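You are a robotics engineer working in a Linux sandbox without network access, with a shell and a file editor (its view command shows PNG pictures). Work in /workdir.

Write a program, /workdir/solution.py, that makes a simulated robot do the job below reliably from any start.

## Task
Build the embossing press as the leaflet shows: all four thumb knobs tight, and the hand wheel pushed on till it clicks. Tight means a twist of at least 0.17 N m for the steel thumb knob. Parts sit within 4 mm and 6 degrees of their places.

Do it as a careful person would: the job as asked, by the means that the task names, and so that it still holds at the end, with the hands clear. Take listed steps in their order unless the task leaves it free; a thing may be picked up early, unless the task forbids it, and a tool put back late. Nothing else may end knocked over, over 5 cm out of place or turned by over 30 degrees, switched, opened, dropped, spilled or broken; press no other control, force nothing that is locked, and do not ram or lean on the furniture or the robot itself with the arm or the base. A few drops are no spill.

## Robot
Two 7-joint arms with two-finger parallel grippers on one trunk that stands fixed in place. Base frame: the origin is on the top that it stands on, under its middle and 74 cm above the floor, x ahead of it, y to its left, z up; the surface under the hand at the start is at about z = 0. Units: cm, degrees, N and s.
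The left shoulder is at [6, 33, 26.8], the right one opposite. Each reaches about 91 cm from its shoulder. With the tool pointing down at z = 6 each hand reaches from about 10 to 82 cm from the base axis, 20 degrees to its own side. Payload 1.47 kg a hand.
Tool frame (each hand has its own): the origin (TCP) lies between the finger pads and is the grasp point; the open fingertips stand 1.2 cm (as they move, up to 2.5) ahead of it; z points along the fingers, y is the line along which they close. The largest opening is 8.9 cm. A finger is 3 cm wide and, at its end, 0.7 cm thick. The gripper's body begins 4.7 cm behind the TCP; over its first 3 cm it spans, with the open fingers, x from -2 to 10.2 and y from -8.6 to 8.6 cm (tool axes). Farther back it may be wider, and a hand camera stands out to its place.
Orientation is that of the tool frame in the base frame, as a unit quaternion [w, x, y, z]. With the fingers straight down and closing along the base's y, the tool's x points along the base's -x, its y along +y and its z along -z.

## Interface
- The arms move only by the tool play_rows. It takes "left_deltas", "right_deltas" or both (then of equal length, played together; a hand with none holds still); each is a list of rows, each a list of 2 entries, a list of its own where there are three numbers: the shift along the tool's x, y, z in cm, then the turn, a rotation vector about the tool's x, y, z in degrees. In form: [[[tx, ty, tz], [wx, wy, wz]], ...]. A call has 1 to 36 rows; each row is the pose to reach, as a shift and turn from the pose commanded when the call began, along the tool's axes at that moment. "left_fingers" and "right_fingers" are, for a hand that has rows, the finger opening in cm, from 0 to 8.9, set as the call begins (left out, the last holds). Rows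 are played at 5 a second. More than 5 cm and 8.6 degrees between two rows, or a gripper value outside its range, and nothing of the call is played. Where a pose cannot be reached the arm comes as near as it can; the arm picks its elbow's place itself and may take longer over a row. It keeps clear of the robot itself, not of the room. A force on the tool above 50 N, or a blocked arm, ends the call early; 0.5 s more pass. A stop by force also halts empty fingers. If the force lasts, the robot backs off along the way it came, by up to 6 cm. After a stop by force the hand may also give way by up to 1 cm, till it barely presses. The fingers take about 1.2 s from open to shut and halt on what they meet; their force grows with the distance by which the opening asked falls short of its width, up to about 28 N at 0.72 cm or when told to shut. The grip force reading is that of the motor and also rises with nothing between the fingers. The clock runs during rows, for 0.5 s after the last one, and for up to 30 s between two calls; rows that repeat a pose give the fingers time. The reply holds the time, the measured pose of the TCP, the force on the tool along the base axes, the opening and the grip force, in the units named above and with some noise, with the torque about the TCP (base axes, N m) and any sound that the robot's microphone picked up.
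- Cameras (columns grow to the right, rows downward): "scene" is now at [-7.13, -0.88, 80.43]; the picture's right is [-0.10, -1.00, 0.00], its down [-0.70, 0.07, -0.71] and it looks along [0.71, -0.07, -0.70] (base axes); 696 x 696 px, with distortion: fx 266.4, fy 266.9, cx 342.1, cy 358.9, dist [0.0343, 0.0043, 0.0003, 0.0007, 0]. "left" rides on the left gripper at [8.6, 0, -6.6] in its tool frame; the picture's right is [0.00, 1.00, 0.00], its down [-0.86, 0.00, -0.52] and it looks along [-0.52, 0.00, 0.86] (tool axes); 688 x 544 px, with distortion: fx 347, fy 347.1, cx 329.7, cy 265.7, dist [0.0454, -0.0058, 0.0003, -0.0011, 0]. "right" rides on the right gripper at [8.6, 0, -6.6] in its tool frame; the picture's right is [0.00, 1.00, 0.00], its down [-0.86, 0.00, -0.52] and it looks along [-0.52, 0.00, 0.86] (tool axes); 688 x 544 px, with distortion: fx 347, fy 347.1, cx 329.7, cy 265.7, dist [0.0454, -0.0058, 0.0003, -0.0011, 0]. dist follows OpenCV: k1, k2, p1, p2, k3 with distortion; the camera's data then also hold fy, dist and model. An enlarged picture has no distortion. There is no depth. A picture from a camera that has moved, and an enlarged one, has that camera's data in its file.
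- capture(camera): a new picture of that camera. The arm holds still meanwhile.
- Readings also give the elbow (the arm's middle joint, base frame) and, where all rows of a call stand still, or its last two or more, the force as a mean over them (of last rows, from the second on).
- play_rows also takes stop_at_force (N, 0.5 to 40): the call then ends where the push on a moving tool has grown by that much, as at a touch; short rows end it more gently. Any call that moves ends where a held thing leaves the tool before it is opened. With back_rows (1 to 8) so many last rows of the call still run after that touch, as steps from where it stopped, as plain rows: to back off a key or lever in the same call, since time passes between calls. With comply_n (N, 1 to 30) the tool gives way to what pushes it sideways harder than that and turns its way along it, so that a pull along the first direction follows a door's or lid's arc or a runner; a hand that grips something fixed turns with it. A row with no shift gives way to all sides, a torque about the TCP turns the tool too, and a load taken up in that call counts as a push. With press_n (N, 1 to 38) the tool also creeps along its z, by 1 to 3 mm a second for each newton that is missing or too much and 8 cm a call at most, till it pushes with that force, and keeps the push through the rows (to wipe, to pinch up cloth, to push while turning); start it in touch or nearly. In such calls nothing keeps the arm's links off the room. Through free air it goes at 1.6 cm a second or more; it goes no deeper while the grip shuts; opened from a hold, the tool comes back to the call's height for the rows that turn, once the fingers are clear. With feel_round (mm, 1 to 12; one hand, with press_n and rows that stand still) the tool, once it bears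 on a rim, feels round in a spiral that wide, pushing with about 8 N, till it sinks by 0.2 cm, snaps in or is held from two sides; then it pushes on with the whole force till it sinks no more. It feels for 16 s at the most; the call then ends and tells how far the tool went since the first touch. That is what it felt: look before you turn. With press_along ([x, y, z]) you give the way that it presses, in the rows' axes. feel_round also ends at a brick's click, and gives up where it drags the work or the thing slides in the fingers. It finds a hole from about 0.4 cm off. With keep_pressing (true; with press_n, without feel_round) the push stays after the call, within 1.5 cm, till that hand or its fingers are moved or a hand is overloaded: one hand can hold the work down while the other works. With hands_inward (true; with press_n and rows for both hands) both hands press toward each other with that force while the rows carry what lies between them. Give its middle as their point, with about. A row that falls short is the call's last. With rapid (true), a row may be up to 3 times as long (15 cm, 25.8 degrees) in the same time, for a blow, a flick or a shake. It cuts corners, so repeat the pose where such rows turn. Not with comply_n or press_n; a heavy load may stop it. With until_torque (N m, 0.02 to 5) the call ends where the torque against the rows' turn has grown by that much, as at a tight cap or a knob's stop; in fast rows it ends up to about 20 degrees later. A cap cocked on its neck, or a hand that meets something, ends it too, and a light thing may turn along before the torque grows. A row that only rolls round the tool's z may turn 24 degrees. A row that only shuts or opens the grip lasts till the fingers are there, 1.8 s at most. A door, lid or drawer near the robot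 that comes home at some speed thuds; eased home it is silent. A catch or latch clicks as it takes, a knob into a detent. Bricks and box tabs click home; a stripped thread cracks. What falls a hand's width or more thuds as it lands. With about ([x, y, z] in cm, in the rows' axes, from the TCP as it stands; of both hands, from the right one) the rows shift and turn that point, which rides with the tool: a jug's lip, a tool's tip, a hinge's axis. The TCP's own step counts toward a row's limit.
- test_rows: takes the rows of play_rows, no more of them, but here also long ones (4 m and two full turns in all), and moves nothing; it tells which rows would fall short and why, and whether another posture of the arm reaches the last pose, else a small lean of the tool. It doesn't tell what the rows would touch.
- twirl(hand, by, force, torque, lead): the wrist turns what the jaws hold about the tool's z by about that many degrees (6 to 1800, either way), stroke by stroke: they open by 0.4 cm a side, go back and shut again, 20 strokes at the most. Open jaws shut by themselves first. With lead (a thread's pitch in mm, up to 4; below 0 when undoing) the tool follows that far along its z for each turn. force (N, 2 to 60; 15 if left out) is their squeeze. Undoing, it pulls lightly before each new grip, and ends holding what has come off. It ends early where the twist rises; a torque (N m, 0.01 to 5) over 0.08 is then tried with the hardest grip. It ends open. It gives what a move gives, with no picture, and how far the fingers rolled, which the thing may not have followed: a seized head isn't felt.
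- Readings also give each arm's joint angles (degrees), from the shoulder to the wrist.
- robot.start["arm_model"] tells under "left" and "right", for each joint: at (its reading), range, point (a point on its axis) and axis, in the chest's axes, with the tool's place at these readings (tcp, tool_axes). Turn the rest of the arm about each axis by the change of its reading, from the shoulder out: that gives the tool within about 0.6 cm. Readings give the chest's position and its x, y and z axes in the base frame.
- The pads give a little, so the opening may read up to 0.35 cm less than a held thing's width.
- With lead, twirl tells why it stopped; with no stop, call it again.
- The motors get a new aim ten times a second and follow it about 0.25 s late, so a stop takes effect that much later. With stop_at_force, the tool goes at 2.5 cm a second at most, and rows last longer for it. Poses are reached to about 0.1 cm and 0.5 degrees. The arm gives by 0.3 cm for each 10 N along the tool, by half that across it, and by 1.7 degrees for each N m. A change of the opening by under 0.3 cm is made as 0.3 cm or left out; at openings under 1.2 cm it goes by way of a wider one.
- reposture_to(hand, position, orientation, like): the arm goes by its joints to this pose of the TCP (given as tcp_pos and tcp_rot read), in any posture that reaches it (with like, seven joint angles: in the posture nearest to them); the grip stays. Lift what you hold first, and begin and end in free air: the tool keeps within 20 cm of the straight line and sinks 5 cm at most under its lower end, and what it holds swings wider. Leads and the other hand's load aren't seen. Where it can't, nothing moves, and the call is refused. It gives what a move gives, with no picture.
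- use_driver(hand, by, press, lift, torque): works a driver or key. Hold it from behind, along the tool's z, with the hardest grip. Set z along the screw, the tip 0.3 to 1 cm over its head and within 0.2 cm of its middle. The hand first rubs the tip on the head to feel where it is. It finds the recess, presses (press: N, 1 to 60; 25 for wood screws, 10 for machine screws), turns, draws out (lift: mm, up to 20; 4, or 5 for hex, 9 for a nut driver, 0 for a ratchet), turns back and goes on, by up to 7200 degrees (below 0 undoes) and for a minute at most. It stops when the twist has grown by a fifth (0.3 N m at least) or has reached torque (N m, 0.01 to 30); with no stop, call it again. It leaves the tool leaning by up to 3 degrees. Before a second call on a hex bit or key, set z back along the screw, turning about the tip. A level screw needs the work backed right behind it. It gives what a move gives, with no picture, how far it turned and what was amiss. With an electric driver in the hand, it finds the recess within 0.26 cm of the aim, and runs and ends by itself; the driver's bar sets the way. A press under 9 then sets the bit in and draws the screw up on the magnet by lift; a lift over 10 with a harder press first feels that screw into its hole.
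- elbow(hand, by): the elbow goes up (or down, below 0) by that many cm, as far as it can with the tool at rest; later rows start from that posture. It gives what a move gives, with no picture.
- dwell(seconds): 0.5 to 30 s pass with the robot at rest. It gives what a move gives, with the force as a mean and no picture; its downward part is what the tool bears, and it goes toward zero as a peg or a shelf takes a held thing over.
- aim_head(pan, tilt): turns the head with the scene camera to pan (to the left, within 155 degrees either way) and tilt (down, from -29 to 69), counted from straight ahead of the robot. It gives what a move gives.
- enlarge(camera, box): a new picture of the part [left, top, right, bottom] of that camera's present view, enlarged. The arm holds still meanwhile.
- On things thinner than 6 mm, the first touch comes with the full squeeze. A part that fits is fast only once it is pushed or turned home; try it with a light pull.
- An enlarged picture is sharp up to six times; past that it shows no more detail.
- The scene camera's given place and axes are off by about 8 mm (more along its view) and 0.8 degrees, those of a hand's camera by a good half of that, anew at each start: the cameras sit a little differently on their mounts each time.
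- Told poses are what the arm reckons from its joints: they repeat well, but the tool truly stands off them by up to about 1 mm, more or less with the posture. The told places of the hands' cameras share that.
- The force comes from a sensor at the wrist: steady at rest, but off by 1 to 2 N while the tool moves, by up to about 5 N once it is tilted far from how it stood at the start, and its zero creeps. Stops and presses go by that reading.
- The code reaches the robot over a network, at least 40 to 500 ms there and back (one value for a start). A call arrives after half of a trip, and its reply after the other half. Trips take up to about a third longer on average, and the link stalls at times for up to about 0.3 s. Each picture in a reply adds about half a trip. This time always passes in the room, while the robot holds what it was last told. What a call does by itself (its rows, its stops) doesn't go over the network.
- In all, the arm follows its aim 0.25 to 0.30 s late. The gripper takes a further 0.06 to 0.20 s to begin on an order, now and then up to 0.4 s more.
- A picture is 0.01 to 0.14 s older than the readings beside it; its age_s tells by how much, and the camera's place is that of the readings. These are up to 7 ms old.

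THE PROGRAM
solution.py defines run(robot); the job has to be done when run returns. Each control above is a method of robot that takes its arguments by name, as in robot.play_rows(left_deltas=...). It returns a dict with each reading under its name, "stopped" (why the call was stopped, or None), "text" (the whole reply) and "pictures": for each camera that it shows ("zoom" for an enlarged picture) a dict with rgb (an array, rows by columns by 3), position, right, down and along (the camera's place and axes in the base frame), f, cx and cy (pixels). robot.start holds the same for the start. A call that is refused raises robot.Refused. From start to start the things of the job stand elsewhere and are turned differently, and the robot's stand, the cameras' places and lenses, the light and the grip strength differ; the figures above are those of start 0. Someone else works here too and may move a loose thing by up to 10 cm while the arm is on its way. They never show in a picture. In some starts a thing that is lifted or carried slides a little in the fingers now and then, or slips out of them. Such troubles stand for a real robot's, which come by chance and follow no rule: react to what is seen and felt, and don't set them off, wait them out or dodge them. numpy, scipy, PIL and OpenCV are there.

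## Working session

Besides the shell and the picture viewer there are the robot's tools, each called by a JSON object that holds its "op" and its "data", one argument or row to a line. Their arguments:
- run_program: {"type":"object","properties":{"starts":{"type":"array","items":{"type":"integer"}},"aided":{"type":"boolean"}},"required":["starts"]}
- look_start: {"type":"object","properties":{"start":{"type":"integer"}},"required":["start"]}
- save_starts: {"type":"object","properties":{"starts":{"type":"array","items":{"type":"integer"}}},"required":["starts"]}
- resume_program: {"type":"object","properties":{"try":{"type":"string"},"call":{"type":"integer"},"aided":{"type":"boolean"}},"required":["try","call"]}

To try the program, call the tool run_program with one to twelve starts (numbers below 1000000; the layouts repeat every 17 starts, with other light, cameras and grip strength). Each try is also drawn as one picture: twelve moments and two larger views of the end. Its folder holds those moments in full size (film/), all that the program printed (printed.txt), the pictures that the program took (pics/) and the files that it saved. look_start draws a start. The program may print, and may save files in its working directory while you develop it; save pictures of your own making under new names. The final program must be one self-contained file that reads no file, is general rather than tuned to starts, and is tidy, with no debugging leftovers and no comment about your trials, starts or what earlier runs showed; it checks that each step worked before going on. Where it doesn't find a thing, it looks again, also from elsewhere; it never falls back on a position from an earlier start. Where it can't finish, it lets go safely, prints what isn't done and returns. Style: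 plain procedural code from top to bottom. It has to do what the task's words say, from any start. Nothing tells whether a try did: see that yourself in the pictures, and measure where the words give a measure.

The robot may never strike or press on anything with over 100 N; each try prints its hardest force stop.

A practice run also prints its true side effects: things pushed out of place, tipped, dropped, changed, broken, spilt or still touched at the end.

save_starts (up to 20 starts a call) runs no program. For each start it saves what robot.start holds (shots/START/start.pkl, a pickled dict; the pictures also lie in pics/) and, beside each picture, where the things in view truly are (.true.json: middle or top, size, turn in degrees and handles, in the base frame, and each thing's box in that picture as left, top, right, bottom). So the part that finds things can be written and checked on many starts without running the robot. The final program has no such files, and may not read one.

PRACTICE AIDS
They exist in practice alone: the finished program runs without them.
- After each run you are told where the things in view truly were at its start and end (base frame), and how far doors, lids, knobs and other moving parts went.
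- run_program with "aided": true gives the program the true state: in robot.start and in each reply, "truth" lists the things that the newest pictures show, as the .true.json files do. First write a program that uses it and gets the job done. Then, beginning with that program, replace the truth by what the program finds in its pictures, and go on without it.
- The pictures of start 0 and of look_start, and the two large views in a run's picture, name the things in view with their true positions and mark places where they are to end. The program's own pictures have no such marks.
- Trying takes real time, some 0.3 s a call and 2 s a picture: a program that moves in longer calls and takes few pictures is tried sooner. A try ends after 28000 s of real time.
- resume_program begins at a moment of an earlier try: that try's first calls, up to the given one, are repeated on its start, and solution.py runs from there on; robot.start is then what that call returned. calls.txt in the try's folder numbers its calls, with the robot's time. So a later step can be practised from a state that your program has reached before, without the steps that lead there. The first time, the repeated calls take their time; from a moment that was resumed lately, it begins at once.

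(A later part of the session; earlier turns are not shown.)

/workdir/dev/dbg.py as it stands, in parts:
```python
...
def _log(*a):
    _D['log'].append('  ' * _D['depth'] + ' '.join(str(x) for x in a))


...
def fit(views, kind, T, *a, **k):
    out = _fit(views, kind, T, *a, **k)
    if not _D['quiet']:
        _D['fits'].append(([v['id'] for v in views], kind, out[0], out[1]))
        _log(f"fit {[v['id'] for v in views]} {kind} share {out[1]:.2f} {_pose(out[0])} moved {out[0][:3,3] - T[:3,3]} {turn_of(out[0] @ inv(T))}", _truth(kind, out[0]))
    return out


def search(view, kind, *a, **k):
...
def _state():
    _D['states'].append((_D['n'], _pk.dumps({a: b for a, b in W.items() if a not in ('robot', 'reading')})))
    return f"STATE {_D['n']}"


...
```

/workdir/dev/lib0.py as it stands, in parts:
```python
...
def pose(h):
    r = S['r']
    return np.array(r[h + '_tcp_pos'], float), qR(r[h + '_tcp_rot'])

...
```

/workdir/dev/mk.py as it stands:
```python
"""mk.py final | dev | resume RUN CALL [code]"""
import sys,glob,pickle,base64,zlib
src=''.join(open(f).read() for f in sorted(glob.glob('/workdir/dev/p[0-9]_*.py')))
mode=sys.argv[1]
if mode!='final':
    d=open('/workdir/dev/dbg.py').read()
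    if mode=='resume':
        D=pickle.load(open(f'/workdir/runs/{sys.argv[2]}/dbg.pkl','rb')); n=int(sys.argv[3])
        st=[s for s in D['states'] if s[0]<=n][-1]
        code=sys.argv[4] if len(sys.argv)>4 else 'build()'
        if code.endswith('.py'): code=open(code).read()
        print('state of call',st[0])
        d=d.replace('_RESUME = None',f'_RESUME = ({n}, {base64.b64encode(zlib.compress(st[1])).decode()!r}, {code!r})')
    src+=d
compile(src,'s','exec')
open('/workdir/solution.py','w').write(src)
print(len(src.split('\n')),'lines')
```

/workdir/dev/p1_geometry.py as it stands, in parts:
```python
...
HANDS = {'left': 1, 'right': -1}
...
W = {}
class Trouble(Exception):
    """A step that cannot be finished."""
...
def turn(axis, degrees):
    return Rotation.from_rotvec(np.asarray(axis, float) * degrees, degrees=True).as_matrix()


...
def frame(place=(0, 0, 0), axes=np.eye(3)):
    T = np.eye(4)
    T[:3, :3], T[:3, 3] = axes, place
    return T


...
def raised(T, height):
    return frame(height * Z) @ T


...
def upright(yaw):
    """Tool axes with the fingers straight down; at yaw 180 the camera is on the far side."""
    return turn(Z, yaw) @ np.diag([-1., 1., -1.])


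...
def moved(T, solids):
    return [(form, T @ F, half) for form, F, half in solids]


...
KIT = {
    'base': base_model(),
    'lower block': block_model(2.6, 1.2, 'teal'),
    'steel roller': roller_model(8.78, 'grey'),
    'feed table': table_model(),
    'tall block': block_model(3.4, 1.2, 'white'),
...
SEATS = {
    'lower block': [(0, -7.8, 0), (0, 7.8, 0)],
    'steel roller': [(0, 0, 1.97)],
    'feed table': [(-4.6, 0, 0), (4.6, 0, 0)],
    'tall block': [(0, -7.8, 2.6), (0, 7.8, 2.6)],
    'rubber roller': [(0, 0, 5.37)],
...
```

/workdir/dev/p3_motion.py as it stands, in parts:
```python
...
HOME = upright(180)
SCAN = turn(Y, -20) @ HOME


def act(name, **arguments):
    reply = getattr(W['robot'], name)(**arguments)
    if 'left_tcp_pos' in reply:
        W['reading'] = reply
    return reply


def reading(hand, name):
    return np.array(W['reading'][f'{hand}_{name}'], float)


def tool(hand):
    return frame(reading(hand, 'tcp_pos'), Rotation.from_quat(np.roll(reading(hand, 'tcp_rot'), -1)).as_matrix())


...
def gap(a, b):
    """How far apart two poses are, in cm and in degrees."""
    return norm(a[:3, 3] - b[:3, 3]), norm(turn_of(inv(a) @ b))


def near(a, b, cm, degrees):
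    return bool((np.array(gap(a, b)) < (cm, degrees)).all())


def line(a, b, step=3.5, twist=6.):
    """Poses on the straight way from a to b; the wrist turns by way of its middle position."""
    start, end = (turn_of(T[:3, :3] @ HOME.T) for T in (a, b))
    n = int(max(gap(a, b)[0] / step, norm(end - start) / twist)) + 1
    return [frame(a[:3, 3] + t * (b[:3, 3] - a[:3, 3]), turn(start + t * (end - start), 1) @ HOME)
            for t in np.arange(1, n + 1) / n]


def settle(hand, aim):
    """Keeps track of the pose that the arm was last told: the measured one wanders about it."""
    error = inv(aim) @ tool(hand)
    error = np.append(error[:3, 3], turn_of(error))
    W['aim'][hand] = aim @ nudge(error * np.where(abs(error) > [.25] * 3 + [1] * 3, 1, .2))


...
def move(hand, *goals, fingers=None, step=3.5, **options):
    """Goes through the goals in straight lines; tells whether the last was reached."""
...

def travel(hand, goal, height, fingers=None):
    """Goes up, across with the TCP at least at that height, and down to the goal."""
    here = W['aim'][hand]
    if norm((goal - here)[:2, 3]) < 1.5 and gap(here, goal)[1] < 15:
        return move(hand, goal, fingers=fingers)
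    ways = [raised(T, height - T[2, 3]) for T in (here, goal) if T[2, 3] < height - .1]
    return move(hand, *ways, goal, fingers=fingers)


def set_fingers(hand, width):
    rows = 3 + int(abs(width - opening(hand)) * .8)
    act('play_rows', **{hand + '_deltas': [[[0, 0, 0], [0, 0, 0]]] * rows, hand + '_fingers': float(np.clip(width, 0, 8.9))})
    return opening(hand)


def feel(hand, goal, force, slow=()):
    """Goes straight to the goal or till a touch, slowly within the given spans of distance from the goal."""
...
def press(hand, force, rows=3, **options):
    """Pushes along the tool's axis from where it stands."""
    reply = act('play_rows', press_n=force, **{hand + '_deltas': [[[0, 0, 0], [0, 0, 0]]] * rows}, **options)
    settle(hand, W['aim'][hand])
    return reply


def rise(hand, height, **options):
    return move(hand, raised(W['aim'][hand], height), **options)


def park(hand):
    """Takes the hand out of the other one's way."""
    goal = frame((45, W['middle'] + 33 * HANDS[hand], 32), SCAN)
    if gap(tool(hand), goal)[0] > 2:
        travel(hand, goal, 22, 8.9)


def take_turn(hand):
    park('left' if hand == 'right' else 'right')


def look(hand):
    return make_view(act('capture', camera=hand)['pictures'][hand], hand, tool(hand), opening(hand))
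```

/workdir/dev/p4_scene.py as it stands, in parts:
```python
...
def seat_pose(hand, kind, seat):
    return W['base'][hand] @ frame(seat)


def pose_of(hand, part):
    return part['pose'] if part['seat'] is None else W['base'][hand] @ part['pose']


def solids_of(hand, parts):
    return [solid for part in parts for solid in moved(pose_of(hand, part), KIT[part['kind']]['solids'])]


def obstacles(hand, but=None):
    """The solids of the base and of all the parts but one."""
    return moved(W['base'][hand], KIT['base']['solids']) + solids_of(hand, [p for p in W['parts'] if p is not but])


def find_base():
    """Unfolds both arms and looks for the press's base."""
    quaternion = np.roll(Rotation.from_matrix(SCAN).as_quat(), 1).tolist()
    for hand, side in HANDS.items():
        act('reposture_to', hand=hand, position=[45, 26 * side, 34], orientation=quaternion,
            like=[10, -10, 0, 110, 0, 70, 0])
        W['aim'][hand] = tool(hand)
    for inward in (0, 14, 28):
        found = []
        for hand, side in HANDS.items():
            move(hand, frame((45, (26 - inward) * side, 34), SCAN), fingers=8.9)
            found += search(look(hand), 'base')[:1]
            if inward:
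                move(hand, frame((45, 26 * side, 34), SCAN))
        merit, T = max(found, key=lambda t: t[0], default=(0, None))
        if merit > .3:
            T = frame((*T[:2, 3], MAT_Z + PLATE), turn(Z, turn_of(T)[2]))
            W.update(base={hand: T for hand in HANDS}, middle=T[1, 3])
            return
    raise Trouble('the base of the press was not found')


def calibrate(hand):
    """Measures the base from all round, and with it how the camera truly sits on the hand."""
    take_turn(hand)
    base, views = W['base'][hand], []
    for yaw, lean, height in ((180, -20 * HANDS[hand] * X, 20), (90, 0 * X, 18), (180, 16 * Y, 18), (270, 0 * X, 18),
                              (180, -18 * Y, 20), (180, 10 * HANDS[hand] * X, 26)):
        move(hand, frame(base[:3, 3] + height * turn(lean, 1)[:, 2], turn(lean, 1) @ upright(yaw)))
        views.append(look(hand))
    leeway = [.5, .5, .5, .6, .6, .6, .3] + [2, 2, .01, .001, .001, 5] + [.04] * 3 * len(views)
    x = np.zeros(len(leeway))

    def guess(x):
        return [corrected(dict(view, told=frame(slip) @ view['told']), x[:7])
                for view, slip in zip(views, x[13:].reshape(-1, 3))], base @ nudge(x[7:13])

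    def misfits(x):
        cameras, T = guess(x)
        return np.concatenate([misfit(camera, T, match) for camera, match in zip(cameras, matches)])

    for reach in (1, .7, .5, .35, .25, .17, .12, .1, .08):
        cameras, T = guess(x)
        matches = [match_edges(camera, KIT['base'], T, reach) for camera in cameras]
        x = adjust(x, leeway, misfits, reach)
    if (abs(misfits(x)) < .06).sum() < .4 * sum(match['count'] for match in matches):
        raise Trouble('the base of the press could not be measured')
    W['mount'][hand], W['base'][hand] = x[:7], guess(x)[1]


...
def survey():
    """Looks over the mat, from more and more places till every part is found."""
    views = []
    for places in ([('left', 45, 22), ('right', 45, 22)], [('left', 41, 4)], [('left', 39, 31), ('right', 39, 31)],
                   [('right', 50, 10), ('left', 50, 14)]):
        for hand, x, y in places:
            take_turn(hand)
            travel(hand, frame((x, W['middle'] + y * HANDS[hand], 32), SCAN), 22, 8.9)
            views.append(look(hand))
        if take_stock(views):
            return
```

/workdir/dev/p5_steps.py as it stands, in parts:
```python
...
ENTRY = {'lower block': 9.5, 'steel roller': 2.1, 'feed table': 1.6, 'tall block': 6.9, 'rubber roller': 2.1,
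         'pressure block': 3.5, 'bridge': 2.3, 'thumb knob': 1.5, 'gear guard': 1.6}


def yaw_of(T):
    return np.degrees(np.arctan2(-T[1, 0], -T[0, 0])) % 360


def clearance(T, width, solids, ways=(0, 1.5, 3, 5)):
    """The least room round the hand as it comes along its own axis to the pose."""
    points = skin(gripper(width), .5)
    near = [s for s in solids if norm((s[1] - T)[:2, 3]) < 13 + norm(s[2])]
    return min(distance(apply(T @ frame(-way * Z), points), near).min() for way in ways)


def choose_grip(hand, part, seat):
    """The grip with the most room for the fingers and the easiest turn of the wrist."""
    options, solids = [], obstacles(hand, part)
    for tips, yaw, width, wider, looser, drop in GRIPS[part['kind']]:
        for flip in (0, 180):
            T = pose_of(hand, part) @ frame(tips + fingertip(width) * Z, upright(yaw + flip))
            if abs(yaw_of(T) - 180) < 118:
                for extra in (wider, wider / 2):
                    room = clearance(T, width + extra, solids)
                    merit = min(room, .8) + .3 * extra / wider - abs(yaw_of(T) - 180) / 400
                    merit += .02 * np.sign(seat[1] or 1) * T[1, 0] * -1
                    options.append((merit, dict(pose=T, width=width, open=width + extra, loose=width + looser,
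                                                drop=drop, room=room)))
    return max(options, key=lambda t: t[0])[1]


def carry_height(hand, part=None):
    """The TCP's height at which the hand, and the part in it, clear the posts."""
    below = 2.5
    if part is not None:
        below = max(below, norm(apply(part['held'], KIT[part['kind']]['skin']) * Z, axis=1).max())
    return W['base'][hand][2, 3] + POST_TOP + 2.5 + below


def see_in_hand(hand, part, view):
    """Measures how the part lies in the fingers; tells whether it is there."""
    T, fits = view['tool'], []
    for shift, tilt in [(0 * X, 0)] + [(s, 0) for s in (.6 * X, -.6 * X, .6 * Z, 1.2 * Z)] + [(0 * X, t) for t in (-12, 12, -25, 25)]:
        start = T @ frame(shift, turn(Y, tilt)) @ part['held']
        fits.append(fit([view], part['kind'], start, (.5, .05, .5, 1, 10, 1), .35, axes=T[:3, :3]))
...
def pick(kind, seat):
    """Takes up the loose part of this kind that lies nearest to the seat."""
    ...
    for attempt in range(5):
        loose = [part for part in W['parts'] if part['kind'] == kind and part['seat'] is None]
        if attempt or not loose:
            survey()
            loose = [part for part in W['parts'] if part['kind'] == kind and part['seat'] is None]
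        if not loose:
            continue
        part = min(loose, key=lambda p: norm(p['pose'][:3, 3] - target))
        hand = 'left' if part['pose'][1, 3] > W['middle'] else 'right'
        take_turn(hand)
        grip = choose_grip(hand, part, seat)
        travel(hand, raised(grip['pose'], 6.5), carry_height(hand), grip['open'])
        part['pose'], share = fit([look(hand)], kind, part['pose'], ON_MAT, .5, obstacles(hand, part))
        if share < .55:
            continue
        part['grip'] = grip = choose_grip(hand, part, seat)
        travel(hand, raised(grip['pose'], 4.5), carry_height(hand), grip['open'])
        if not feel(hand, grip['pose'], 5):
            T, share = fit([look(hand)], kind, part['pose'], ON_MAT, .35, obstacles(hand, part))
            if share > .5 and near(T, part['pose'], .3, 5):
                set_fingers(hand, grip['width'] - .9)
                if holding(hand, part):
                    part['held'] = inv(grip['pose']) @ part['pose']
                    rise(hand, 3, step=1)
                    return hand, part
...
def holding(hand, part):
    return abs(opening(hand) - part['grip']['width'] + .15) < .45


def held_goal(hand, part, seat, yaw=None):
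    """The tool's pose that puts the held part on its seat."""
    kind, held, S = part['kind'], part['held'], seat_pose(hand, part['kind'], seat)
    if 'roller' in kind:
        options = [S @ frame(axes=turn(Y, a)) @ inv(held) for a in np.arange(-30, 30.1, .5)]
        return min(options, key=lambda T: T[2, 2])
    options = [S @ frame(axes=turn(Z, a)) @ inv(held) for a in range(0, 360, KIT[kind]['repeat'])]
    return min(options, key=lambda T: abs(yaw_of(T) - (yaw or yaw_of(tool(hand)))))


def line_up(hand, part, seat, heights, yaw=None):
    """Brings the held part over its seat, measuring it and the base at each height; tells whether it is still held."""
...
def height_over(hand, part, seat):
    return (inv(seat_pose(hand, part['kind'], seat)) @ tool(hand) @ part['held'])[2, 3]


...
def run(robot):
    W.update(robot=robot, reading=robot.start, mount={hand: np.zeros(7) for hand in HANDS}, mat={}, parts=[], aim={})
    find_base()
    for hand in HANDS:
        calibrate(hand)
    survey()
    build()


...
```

```bash
cd /workdir/dev; head -3 ../runs/010_start0/calls.txt; tail -2 ../runs/010_start0/calls.txt; python3 - <<'E'
s=open('p3_motion.py').read()
s=s.replace("SCAN = turn(Y, -20) @ HOME\n","SCAN = turn(Y, -10) @ HOME\nHIGH = 22\n")
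old=s[s.index("def travel("):s.index("def set_fingers(")]
new='''def yaw_of(T):
    return np.degrees(np.arctan2(-T[1, 0], -T[0, 0])) % 360


def bearing(hand, T):
    """By how much the arm points inward to reach the pose."""
    x, y, _ = T[:3, 3] - 24 * T[:3, 2] - W['shoulder'][hand]
    return np.degrees(np.arctan2(-y * HANDS[hand], x))


def swing(hand, goal):
    """Takes the empty hand to a high pose by its joints, so that the elbow is over the arm and off the wall."""
    if tool(hand)[2, 3] < HIGH - 2:
        rise(hand, HIGH - tool(hand)[2, 3])
    inward = bearing(hand, goal)
    like = [inward, 0, 0, 120, 0, 60, np.clip(inward + HANDS[hand] * (yaw_of(goal) - 180), -170, 170)]
    try:
        act('reposture_to', hand=hand, position=goal[:3, 3].tolist(), like=[float(a) for a in like],
            orientation=np.roll(Rotation.from_matrix(goal[:3, :3]).as_quat(), 1).tolist())
    except W['robot'].Refused:
        return False
    settle(hand, goal)
    return near(tool(hand), goal, 1, 3)


def mind_elbow(hand):
    """Lifts the elbow back over the arm where it has drifted outward."""
    outward = turn(Z, -HANDS[hand] * bearing(hand, tool(hand))) @ Y * HANDS[hand]
    if (reading(hand, 'elbow') - W['shoulder'][hand]) @ outward > 5:
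        act('elbow', hand=hand, by=8)


def travel(hand, goal, height):
    """Goes up, across with the TCP at least at that height, and down to the goal."""
    here = W['aim'][hand]
    if norm((goal - here)[:2, 3]) > 1.5 or gap(here, goal)[1] > 15:
        start, end = (raised(T, max(0, height - T[2, 3])) for T in (here, goal))
        ways = line(start, end, 14, 90)
        for way in [[start] + ways[:1]] + [[T] for T in ways[1:]]:
            arrived = move(hand, *way)
            mind_elbow(hand)
            if not arrived:
                return False
    return move(hand, goal)


def reach(hand, goal, fingers):
    """Brings the empty hand to the goal from above."""
    if not near(tool(hand), goal, 4, 20):
        take_turn(hand)
        if not swing(hand, raised(goal, max(0, HIGH - goal[2, 3]))):
            return False
    return move(hand, goal, fingers=fingers)


'''
s=s.replace(old,new)
old=s[s.index("def park("):s.index("def take_turn(")]
new='''def park(hand):
    """Takes the hand out of the other one's way."""
    goal = frame((51, W['middle'] + 33 * HANDS[hand], 32), SCAN)
    if gap(tool(hand), goal)[0] > 2:
        swing(hand, goal)


'''
s=s.replace(old,new)
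open('p3_motion.py','w').write(s)

s=open('p4_scene.py').read()
old=s[s.index("    quaternion = np.roll"):s.index("        merit, T = max(found")]
new='''    for y in (26, 14, 36):
        found = []
        for hand, side in HANDS.items():
            swing(hand, frame((51, y * side, 34), SCAN))
            set_fingers(hand, 8.9)
            found += search(look(hand), 'base')[:1]
'''
s=s.replace(old,new)
s=s.replace("        move(hand, frame(base[:3, 3] + height * turn(lean, 1)[:, 2], turn(lean, 1) @ upright(yaw)))\n        views.append(look(hand))","        if swing(hand, frame(base[:3, 3] + height * turn(lean, 1)[:, 2], turn(lean, 1) @ upright(yaw))):\n            views.append(look(hand))")
s=s.replace("""([('left', 45, 22), ('right', 45, 22)], [('left', 41, 4)], [('left', 39, 31), ('right', 39, 31)],
                   [('right', 50, 10), ('left', 50, 14)])""","""([('left', 51, 22), ('right', 51, 22)], [('left', 46, 4)], [('left', 45, 31), ('right', 45, 31)],
                   [('right', 55, 10), ('left', 55, 14)])""")
s=s.replace("""            take_turn(hand)
            travel(hand, frame((x, W['middle'] + y * HANDS[hand], 32), SCAN), 22, 8.9)
""","""            reach(hand, frame((x, W['middle'] + y * HANDS[hand], 32), SCAN), 8.9)
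""")
open('p4_scene.py','w').write(s)

s=open('p5_steps.py').read()
s=s.replace('''def yaw_of(T):
    return np.degrees(np.arctan2(-T[1, 0], -T[0, 0])) % 360


''','')
s=s.replace("""        take_turn(hand)
        grip = choose""","""        grip = choose""")
s=s.replace("travel(hand, raised(grip['pose'], 6.5), carry_height(hand), grip['open'])","reach(hand, raised(grip['pose'], 6.5), grip['open'])")
s=s.replace("travel(hand, raised(grip['pose'], 4.5), carry_height(hand), grip['open'])","reach(hand, raised(grip['pose'], 4.5), grip['open'])")
s=s.replace("parts=[], aim={})","parts=[], aim={})\n    W['shoulder'] = {hand: np.add(robot.start['chest position'], robot.start['arm_model'][hand]['point'][0]) for hand in HANDS}")
open('p5_steps.py','w').write(s)
E
cat > x1.py <<'E'
W['shoulder']={h:np.array([6,33*s,26.8]) for h,s in HANDS.items()}
_log([k for k in W['reading'] if k!='pictures'])
seat=SEATS['thumb knob'][3]
hand,part=pick('thumb knob',seat)
y0=min(330,330-HANDS[hand]*bearing(hand,seat_pose(hand,'thumb knob',seat)@frame(axes=HOME)))
line_up(hand,part,seat,(4,2),y0)
goal=held_goal(hand,part,seat)
move(hand,raised(goal,1.9))
feel(hand,raised(goal,.6),3,[(0,9)])
_log('height',height_over(hand,part,seat),_state())
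W['x']=(hand,part,seat); _state()
for k in range(6):
    act('play_rows',press_n=4,about=part['held'][:3,3].tolist(),**{hand+'_deltas':[[[0,0,0],[0,0,12.5*i]] for i in (1,2,3,4)]})
    settle(hand,W['aim'][hand])
    _log('height',height_over(hand,part,seat))
feel(hand,raised(W['aim'][hand],.4),4,[(0,9)])
_log('height',height_over(hand,part,seat))
look(hand)
for k in range(4):
    r=act('twirl',hand=hand,by=1440,force=15,torque=.22,lead=1.25)
    settle(hand,W['aim'][hand])
    _log('height',height_over(hand,part,seat))
    look(hand)
E
python3 mk.py resume 010_start0 239 x1.py
```

```text
1 4.2 s reposture_to
2 8.2 s reposture_to
3 9.2 s play_rows
238 435.6 s play_rows
239 435.7 s capture
state of call 239
1079 lines
```

{"op": "resume_program", "data": {
  "try": "010_start0",
  "call": 239,
  "aided": true
}}

```text
start 0: the program ran to its end; ended at 632 s after 32 calls; force stops 0; side effects: pressed on wallx- with the arm or base; picture: runs/011_start0/film.png
truly, at the start (base frame, cm): lower bearing block middle [55.0, -16.5, 2.8], turned 90.0 degrees; tall bearing block middle [55.0, -22.5, 3.2], turned 90.0 degrees; pressure block middle [55.0, -28.5, 2.1], turned 90.0 degrees; feed table middle [57.0, -5.5, 3.7], turned 90.0 degrees; lower bearing block middle [55.0, 20.5, 2.8], turned 90.0 degrees; tall bearing block middle [55.0, 26.5, 3.2], turned 90.0 degrees; pressure block middle [55.0, 32.5, 2.1], turned 90.0 degrees; feed table middle [57.0, 9.5, 3.7], turned 90.0 degrees; steel roller middle [44.1, -25.2, 3.9], turned 180.0 degrees; rubber roller middle [37.1, -24.4, 3.9], turned 180.0 degrees; press bridge middle [36.0, 25.5, 3.2], turned 90.0 degrees; gear guard middle [55.0, -34.5, 5.5], turned 90.0 degrees; steel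 thumb knob middle [45.5, 18.5, 2.4], turned 90.0 degrees; steel thumb knob middle [45.5, 24.1, 2.4], turned 90.0 degrees; steel thumb knob middle [45.5, 29.7, 2.4], turned 90.0 degrees; steel thumb knob middle [45.5, 35.3, 2.4], turned 90.0 degrees
truly, at the end (base frame, cm): lower bearing block middle [41.6, -4.6, 4.0], turned 90.0 degrees; tall bearing block middle [41.6, -4.6, 7.0], turned 90.0 degrees; pressure block middle [41.6, -4.7, 9.3], turned 89.0 degrees; feed table middle [46.1, 3.1, 4.9], turned 90.0 degrees; lower bearing block middle [41.6, 11.0, 4.0], turned 90.0 degrees; tall bearing block middle [41.6, 11.0, 7.0], turned 90.0 degrees; pressure block middle [41.5, 11.0, 9.3], turned 90.0 degrees; feed table middle [36.9, 3.2, 4.9], turned 90.0 degrees; steel roller middle [41.6, 2.6, 4.7], turned -180.0 degrees; rubber roller middle [41.6, 3.5, 8.1], turned -180.0 degrees; press bridge middle [41.6, 3.1, 11.6], turned 90.0 degrees; gear guard middle [55.0, -34.5, 5.5], turned 90.0 degrees; steel thumb knob middle [44.1, 11.0, 11.5], turned 101.0 degrees; steel thumb knob middle [45.5, 24.1, 2.4], turned 90.0 degrees; steel thumb knob middle [45.5, 29.7, 2.4], turned 90.0 degrees; steel thumb knob middle [45.5, 35.3, 2.4], turned 90.0 degrees
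calls 271 real 600 cpu 3
```

```bash
cd /workdir; sed -E 's/ \| hardest press[^|]*\| stops so far: [0-9]+//; s/\[ +/[/g; s/ +\]/]/g; s/ +/ /g' runs/011_start0/log.txt | grep -v "capture$" | cut -c1-700
```

```text
['stopped', 'text', 't', 'left_tcp_pos', 'left_tcp_rot', 'left_wrist_force', 'left_ft_torque', 'left_gripper_width', 'left_grip_force', 'left_joint angles', 'left_elbow', 'right_tcp_pos', 'right_tcp_rot', 'right_wrist_force', 'right_ft_torque', 'right_gripper_width', 'right_grip_force', 'right_joint angles', 'right_elbow', 'chest position', 'chest axes', 'head pan, tilt', 'stops so far', 'taken', 'truth', 'arm_model']
> pick thumb knob ((2.6, 7.8, 8),) STATE 239
 #240 t438 r reposture_to position=[51.0, -29.79, 32.0] like=[4.49, 0.0, 0.0, 120.0, 0.0, 60.0, 4.49] orientation=[-0.0, 1.0, -0.0, 0.09] -> [51.02 -29.81 31.97] rel[0.2 -10. -0.1] F[0.4 0.8 -0.1] M[-0.12 0.05 -0.01] w8.85 g0.1 j[4 -13 0 119 0 65 5] el[4. -33. 56.] hardest press of base, trunk or arm so far: 253 N | stops so far: 12
 #241 t441 l reposture_to position=[45.59, 18.37, 22.0] like=[20.24, 0.0, 0.0, 120.0, 0.0, 60.0, 46.42] orientation=[0.0, 0.97, 0.23, -0.0] -> [45.58 18.39 21.96] rel[-0.1 0. 26.5] F[-0.1 0. 0.] M[0. -0.02 0.01] w3.44 g0.1 j[19 -8 1 128 0 61 46] el[7. 33. 57.] hardest press of base, trunk or arm so far: 253 N | stops so far: 12
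 #242 t443 l fingers=4.02 deltas=5 -> [45.59 18.38 11.04] rel[-0.1 0. 26.3] F[0.1 0.1 0.] M[-0.02 0. 0.01] w4.03 g0.0 j[19 1 1 137 0 42 46] el[12. 31. 56.] e[-0. 0.01 -0.01]
 fit [243] thumb knob share 0.87 [45.55 18.38 1.54] r[-0.11 0.08 0.77] moved [-0.04 0.01 0.04] [-0.05 0.05 -10.42] err[0.05 -0.12 -0.01] true yaw 90.0 tilt 0
 #244 t445 l fingers=4.02 deltas=3 -> [45.55 18.34 9.11] rel[0. 0.1 15.7] F[0. -0.1 0.2] M[0.01 -0.01 0.02] w4.03 g0.0 j[19 4 1 138 0 39 36] el[13. 31. 56.] e[-0.01 -0.04 0.02]
 #245 t448 l force=5 deltas=11 -> [45.54 18.36 4.65] rel[0. 0.1 15.7] F[0.1 0. 0.] M[-0.01 0. 0.01] w4.03 g0.0 j[19 10 1 139 0 31 36] el[16. 30. 55.] e[-0.02 -0.02 0.06]
 fit [246] thumb knob share 0.98 [45.56 18.4 1.6] r[-0.13 0.14 0.09] moved [0.01 0.03 0.06] [-0.02 0.06 -0.68] err[0.06 -0.09 0.05] true yaw 90.0 tilt 0
 #247 t450 l deltas=5 fingers=1.52 -> [45.54 18.37 4.66] rel[0. 0.1 15.7] F[0. -0.1 -0.1] M[0.03 -0.01 0.01] w2.32 g27.5 j[19 10 1 139 0 31 36] el[16. 30. 55.] e[-0.01 -0.01 0.06]
 #248 t452 l deltas=5 -> [45.57 18.38 7.6] rel[0. 0.1 15.7] F[0.2 0. -0.5] M[-0.01 0.02 0.01] w2.32 g27.0 j[19 6 2 138 0 36 36] el[14. 30. 55.] e[0.02 0. 0.]
< pick left room 0.97 held [0. 0. 3.04] r[178.46 23.49 0.]
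> line_up thumb knob
 #249 t456 l deltas=19 -> [44.19 10.86 17.73] rel[-0.1 0.1 105.2] F[0.1 0.2 -0.3] M[-0.04 0.01 0.01] w2.32 g28.0 j[19 -2 11 128 1 54 135] el[10. 31. 56.] e[0.01 -0.03 -0.01]
 #250 t457 l deltas=2 -> [44.19 10.89 17.74] rel[-0.1 0.1 105.2] F[0.1 0.2 -0.3] M[-0.04 0. 0.01] w2.32 g28.0 j[19 -2 10 128 1 54 135] el[10. 31. 56.] e[0.01 -0. -0.]
 > see_in_hand 
 fit [251] thumb knob share 0.99 [44.27 10.87 14.76] r[-1.07 0.9 89.96] moved [0.07 -0.01 0.06] [-1.1 -0.09 -0.24] err[0.06 -0.01 0.21] true yaw 172.0 tilt 0
 < see_in_hand True held [-0.03 0.07 2.98] r[-178.34 -23.87 -1.73]
 fit [251] base share 0.61 [41.61 3.04 2.7] r[-0. -0. 0.29] moved [-0.01 -0.04 -0.] [-0. -0. 0.] 
 #252 t459 l deltas=2 -> [44.09 10.8 15.67] rel[0.9 -0.9 105.2] F[-0.1 0. -0.4] M[0. -0.02 0.01] w2.32 g27.0 j[20 0 11 129 -1 52 137] el[11. 30. 56.] e[-0.01 -0.01 -0.01]
 > see_in_hand 
 fit [253] thumb knob share 0.99 [44.14 10.85 12.72] r[0.42 -0.22 89.74] moved [-0.02 0. 0.03] [0.38 0.07 -0.22] err[0.04 -0.06 0.17] true yaw 172.0 tilt 1
 < see_in_hand True held [-0.03 0.05 2.95] r[-178.29 -24.21 -1.12]
 fit [253] base share 0.68 [41.6 3.03 2.7] r[-0. -0. 0.29] moved [-0.01 -0.01 -0.] [-0. -0. -0.] 
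< line_up True
#254 t460 l deltas=2 -> [44.08 10.81 15.56] rel[0.7 -0.3 105.8] F[0. 0. -0.5] M[0. -0.01 0.01] w2.32 g27.4 j[20 0 11 129 0 51 136] el[11. 30. 56.] e[-0.02 -0.01 0.01]
#255 t462 l force=3 deltas=10 -> [44.13 10.84 15.22] rel[0.7 -0.3 105.8] F[0.1 0.5 0.] M[0.03 -0.03 0.01] w2.32 g27.6 j[20 0 11 130 -1 50 137] el[11. 30. 56.] e[0.03 0.02 0.97] | stopped in row 5 (left hand): FORCE
height 1.56640461354133 STATE 255
#256 t463 l n=4 about=[-0.03, 0.05, 2.95] deltas=4 -> [44.08 10.9 14.75] rel[0.5 -0.6 55.9] F[-0.1 0.4 -0.2] M[0.02 0.01 0.01] w2.32 g27.4 j[19 1 11 130 -1 49 87] el[11. 30. 56.] e[-0.03 0.09 -0.47]
height 1.0964441278735344
#257 t464 l n=4 about=[-0.03, 0.05, 2.95] deltas=4 -> [44.08 10.96 14.57] rel[0.8 0.1 5.6] F[-5.1 4.6 5.1] M[-0.01 -0.04 0.03] w2.32 g27.0 j[18 1 12 130 -1 49 37] el[11. 30. 56.] e[-0.02 0.12 -0.18]
height 0.9162341712466517
#258 t466 l n=4 about=[-0.03, 0.05, 2.95] deltas=4 -> [44.1 10.99 14.56] rel[0.8 0.6 -44.4] F[-4.2 4. 3.6] M[-0.03 0. 0.04] w2.32 g27.9 j[18 1 12 130 -1 50 -13] el[11. 30. 56.] e[0. 0.13 -0.15]
height 0.9069714354963967
#259 t467 l n=4 about=[-0.03, 0.05, 2.95] deltas=4 -> [44.13 10.99 14.53] rel[0.8 0.9 -94.5] F[-4.9 5.1 3.9] M[0.01 -0.06 0.03] w2.32 g27.2 j[17 1 13 130 -1 49 -63] el[11. 30. 56.] e[0.03 0.1 -0.15]
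height 0.8777290760594183
#260 t469 l n=4 about=[-0.03, 0.05, 2.95] deltas=4 -> [44.12 10.98 14.52] rel[0.8 1.1 -144.1] F[-2. 5.6 3.] M[-0.04 0. 0.01] w2.32 g27.2 j[17 1 14 130 -2 49 -113] el[11. 30. 56.] e[0.02 0.07 -0.13]
height 0.8679778409751355
#261 t470 l n=4 about=[-0.03, 0.05, 2.95] deltas=4 -> [44.13 10.95 14.49] rel[-0. -1.3 165.5] F[-3.1 5.5 4.9] M[-0.03 0.06 0.03] w2.32 g27.7 j[16 1 15 130 -2 49 -163] el[11. 30. 56.] e[0.02 0.03 -0.14]
height 0.837811607961112
#262 t472 l force=4 deltas=4 -> [44.13 10.95 14.49] rel[-0.2 -1.3 165.5] F[-0.4 0.8 -0.1] M[-0.03 0. -0.02] w2.32 g27.3 j[16 1 15 130 -2 49 -163] el[11. 30. 56.] e[0.02 0.02 -0.51] | stopped in row 4 (left hand): FORCE
height 0.8378813308045872
#264 t532 l twirl by=1440 force=15 torque=0.22 lead=1.25 -> [44.13 10.96 14.09] rel[-0. -1.4 175.2] F[0. 0.3 0.1] M[-0.04 -0.01 0.01] w3.53 g0.1 j[14 2 16 131 -2 48 -153] el[11. 30. 56.] hardest press of base, trunk or arm so far: 253 N | stops so far: 12 | fingers rolled: 890.0 | strokes: 6
height 0.43785200720782225
#266 t594 l twirl by=1440 force=15 torque=0.22 lead=1.25 -> [44.11 10.95 13.76] rel[-0. -1.2 175.4] F[0. 0. 0.2] M[0. -0.01 -0.01] w3.53 g0.0 j[14 2 17 131 -2 48 -153] el[11. 30. 56.] hardest press of base, trunk or arm so far: 253 N | stops so far: 12 | fingers rolled: 900.0 | strokes: 6
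height 0.10766103617971634
#268 t620 l twirl by=1440 force=15 torque=0.22 lead=1.25 -> [44.12 10.98 13.7] rel[0.9 0.5 -99.9] F[0. -0.1 0.3] M[0.02 -0.01 -0.01] w3.53 g0.1 j[15 2 16 131 -2 47 -68] el[11. 30. 56.] hardest press of base, trunk or arm so far: 253 N | stops so far: 12 | fingers rolled: 147.0 | strokes: 3 | stopped: the twist at the wrist rose to the torque asked for
height 0.04728470676100871
#270 t632 l twirl by=1440 force=15 torque=0.22 lead=1.25 -> [44.11 10.99 13.68] rel[0.9 0.5 -100.9] F[0. 0. 0.1] M[0.01 0. 0.] w3.53 g0.0 j[15 2 16 131 -2 48 -69] el[11. 30. 56.] hardest press of base, trunk or arm so far: 253 N | stops so far: 12 | fingers rolled: 1.0 | strokes: 2 | stopped: the twist at the wrist rose to the torque asked for
height 0.027291637624498044
```

```bash
cd /workdir/dev; python3 - <<'E'
s=open('p4_scene.py').read()
s=s.replace("""    return W['base'][hand] @ frame(seat)
""","""    return W['base'][hand] @ frame(seat, turn(X, -90 * (kind == 'hand wheel')))
""")
open('p4_scene.py','w').write(s)

s=open('p5_steps.py').read()
s=s.replace("""'thumb knob': 1.5, 'gear guard': 1.6}""","""'thumb knob': 1.5, 'gear guard': 1.6, 'hand wheel': 1.5}""")
s=s[:s.index("def held_goal(")]+'''def held_goal(hand, part, seat, height, like=None):
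    """The tool's pose that holds the part at that height over its seat, turned as nearly as may be like given axes."""
    kind, like = part['kind'], frame(axes=tool(hand)[:3, :3] if like is None else like)
    S = seat_pose(hand, kind, seat) @ frame(height * Z)
    if 'roller' in kind:
        return min((S @ frame(axes=turn(Y, a)) @ inv(part['held']) for a in np.arange(-30, 30.1, .5)),
                   key=lambda T: T[2, 2])
    if kind == 'gear guard' and height > ENTRY[kind] + .45:
        S = S @ frame(-.4 * Y)
    return min((S @ frame(axes=turn(Z, a)) @ inv(part['held']) for a in range(0, 360, KIT[kind]['repeat'])),
               key=lambda T: gap(T, like)[1])


def line_up(hand, part, seat, heights, like=None):
    """Brings the held part over its seat, measuring it and the base at each height; tells whether it is still held."""
    for height in heights:
        travel(hand, held_goal(hand, part, seat, height, like), carry_height(hand, part))
        view = look(hand)
        if not holding(hand, part) or not see_in_hand(hand, part, view):
            return False
        cover = moved(view['tool'] @ part['held'], KIT[part['kind']]['solids'])
        cover += solids_of(hand, [p for p in W['parts'] if p is not part])
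        W['base'][hand] = fit([view], 'base', W['base'][hand], (.03, .03, .003, .001, .001, .02), .17, cover)[0]
    return True


def height_over(hand, part, seat):
    return (inv(seat_pose(hand, part['kind'], seat)) @ tool(hand) @ part['held'])[2, 3]


def let_go(hand, part, seat):
    """Opens the fingers, draws back and checks that the part sits on its seat."""
    axes = (inv(W['base'][hand]) @ held_goal(hand, part, seat, 0) @ part['held'])[:3, :3]
    part.update(seat=seat, pose=frame(seat, axes))
    set_fingers(hand, part['grip']['loose'])
    move(hand, W['aim'][hand] @ frame(-7 * Z), step=1.5)
    T, share = fit([look(hand)], part['kind'], pose_of(hand, part), (.3, .3, .5, 3, 3, 30), .35, obstacles(hand, part))
    return share > .3 and gap(T, pose_of(hand, part))[0] < .35


def lower(hand, part, seat, depth, touch=6):
    """Lowers the part onto what guides it and on to that height over its seat, feeling round where it catches."""
    entry = ENTRY[part['kind']]
    move(hand, held_goal(hand, part, seat, entry + .4))
    end = depth or -.3
    feel(hand, held_goal(hand, part, seat, end), touch, [(0, .8), (entry - end - .4, 99)])
    for _ in range(3):
        if height_over(hand, part, seat) < depth + .25:
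            return True
        press(hand, 6, feel_round=2)
    return height_over(hand, part, seat) < depth + .25


def slide_on(hand, part, seat):
    """Sets the part over its posts or pins, or into its notches."""
    entry = ENTRY[part['kind']]
    for heights in ((entry + 2.5, entry + .5), (entry + .5,), (entry + .5,)):
        if not line_up(hand, part, seat, heights):
            return False
        if lower(hand, part, seat, part['grip']['drop']):
            return let_go(hand, part, seat)
        rise(hand, entry + .5 - height_over(hand, part, seat), step=1)
    return False


def screw_on(hand, part, seat):
    """Starts the knob on its post in one long turn, tries it with a light pull, and twirls it tight."""
    like = upright(min(330, 330 - HANDS[hand] * bearing(hand, seat_pose(hand, 'thumb knob', seat) @ frame(axes=HOME))))
    if not line_up(hand, part, seat, (4, 2), like) or not lower(hand, part, seat, .9, 4):
        return False
    roll = [[[0, 0, 0], [0, 0, a]] for a in np.linspace(0, 168 + HANDS[hand] * reading(hand, 'joint angles')[6], 25)[1:]]
    act('play_rows', press_n=4, comply_n=2, about=part['held'][:3, 3].tolist(), **{hand + '_deltas': roll})
    W['aim'][hand] = tool(hand)
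    if not feel(hand, raised(tool(hand), .5), 4, [(0, 9)]):
        return False
    for _ in range(5):
        reply = act('twirl', hand=hand, by=1440, force=15, torque=.25, lead=1.25)
        W['aim'][hand] = tool(hand)
        if 'torque asked' in reply['text']:
            return let_go(hand, part, seat)
    return False


def push_on(hand, part, seat):
    """Pushes the hand wheel onto the end of the rubber roller till it clicks."""
    if not line_up(hand, part, seat, (6, 3, 2), turn(X, -90) @ upright(90)):
        return False
    move(hand, held_goal(hand, part, seat, 1.9))
    feel(hand, held_goal(hand, part, seat, -.3), 6, [(0, 9)])
    print(height_over(hand, part, seat))
    look(hand)
    press(hand, 30, feel_round=3)
    print(height_over(hand, part, seat))
    look(hand)
    return let_go(hand, part, seat)


def run(robot):
    W.update(robot=robot, reading=robot.start, mount={hand: np.zeros(7) for hand in HANDS}, mat={}, parts=[], aim={})
    W['shoulder'] = {hand: np.add(robot.start['chest position'], robot.start['arm_model'][hand]['point'][0])
                     for hand in HANDS}
    W['aim'] = {hand: tool(hand) for hand in HANDS}
    find_base()
    for hand in HANDS:
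        calibrate(hand)
    survey()
    build()


def build():
    for kind, seats in SEATS.items():
        for seat in seats:
            if any(p['kind'] == kind and p['seat'] == seat for p in W['parts']):
                continue
            hand, part = pick(kind, seat)
            if not {'thumb knob': screw_on, 'hand wheel': push_on}.get(kind, slide_on)(hand, part, seat):
                raise Trouble(f'the {kind} did not go on')
    for hand in HANDS:
        park(hand)
'''
s=s.replace("""        hand = 'left' if part['pose'][1, 3] > W['middle'] else 'right'""","""        hand = 'left' if part['pose'][1, 3] > W['middle'] else 'right'""")
open('p5_steps.py','w').write(s)
E
cat > x1.py <<'E'
part=[p for p in W['parts'] if 'held' in p and p['kind']=='thumb knob'][0]
let_go('left',part,SEATS['thumb knob'][3])
SEATS['thumb knob']=SEATS['thumb knob'][:1]
build()
E
python3 mk.py resume 011_start0 271 x1.py
```

```text
state of call 271
1121 lines
```

{"op": "resume_program", "data": {
  "try": "011_start0",
  "call": 271,
  "aided": true
}}

```text
start 0: the program ran to its end; ended at 836 s after 44 calls; force stops 0; side effects: ep guard is still touched; pressed on wallx- with the arm or base; picture: runs/012_start0/film.png
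truly, at the start (base frame, cm): lower bearing block middle [55.0, -16.5, 2.8], turned 90.0 degrees; tall bearing block middle [55.0, -22.5, 3.2], turned 90.0 degrees; pressure block middle [55.0, -28.5, 2.1], turned 90.0 degrees; feed table middle [57.0, -5.5, 3.7], turned 90.0 degrees; lower bearing block middle [55.0, 20.5, 2.8], turned 90.0 degrees; tall bearing block middle [55.0, 26.5, 3.2], turned 90.0 degrees; pressure block middle [55.0, 32.5, 2.1], turned 90.0 degrees; feed table middle [57.0, 9.5, 3.7], turned 90.0 degrees; steel roller middle [44.1, -25.2, 3.9], turned 180.0 degrees; rubber roller middle [37.1, -24.4, 3.9], turned 180.0 degrees; press bridge middle [36.0, 25.5, 3.2], turned 90.0 degrees; gear guard middle [55.0, -34.5, 5.5], turned 90.0 degrees; steel thumb knob middle [45.5, 18.5, 2.4], turned 90.0 degrees; steel thumb knob middle [45.5, 24.1, 2.4], turned 90.0 degrees; steel thumb knob middle [45.5, 29.7, 2.4], turned 90.0 degrees; steel thumb knob middle [45.5, 35.3, 2.4], turned 90.0 degrees
truly, at the end (base frame, cm): lower bearing block middle [41.6, -4.6, 4.0], turned 90.0 degrees; tall bearing block middle [41.5, -4.6, 7.0], turned 90.0 degrees; pressure block middle [41.5, -4.7, 9.3], turned 89.0 degrees; feed table middle [46.1, 3.1, 4.9], turned 90.0 degrees; lower bearing block middle [41.6, 11.1, 4.0], turned 90.0 degrees; tall bearing block middle [41.6, 11.0, 7.0], turned 90.0 degrees; pressure block middle [41.5, 11.0, 9.3], turned 90.0 degrees; feed table middle [36.9, 3.2, 4.9], turned 90.0 degrees; steel roller middle [41.6, 2.6, 4.7], turned -180.0 degrees; rubber roller middle [41.6, 3.5, 8.1], turned 180.0 degrees; press bridge middle [41.6, 3.1, 11.6], turned 90.0 degrees; gear guard middle [41.5, -7.5, 8.5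], turned 90.0 degrees; steel thumb knob middle [44.1, 11.0, 11.5], turned 101.0 degrees; steel thumb knob middle [38.9, -4.6, 11.5], turned 163.0 degrees; steel thumb knob middle [45.5, 29.7, 2.4], turned 90.0 degrees; steel thumb knob middle [45.5, 35.3, 2.4], turned 90.0 degrees
Traceback (most recent call last):
  File "solution.py", line 1110, in run
    exec(_RESUME[2], globals())
    ~~~~^^^^^^^^^^^^^^^^^^^^^^^
  File "<string>", line 4, in <module>
  File "solution.py", line 977, in build
    raise Trouble(f'the {kind} did not go on')
<run_path>.Trouble: the gear guard did not go on

calls 315 real 440 cpu 3
```

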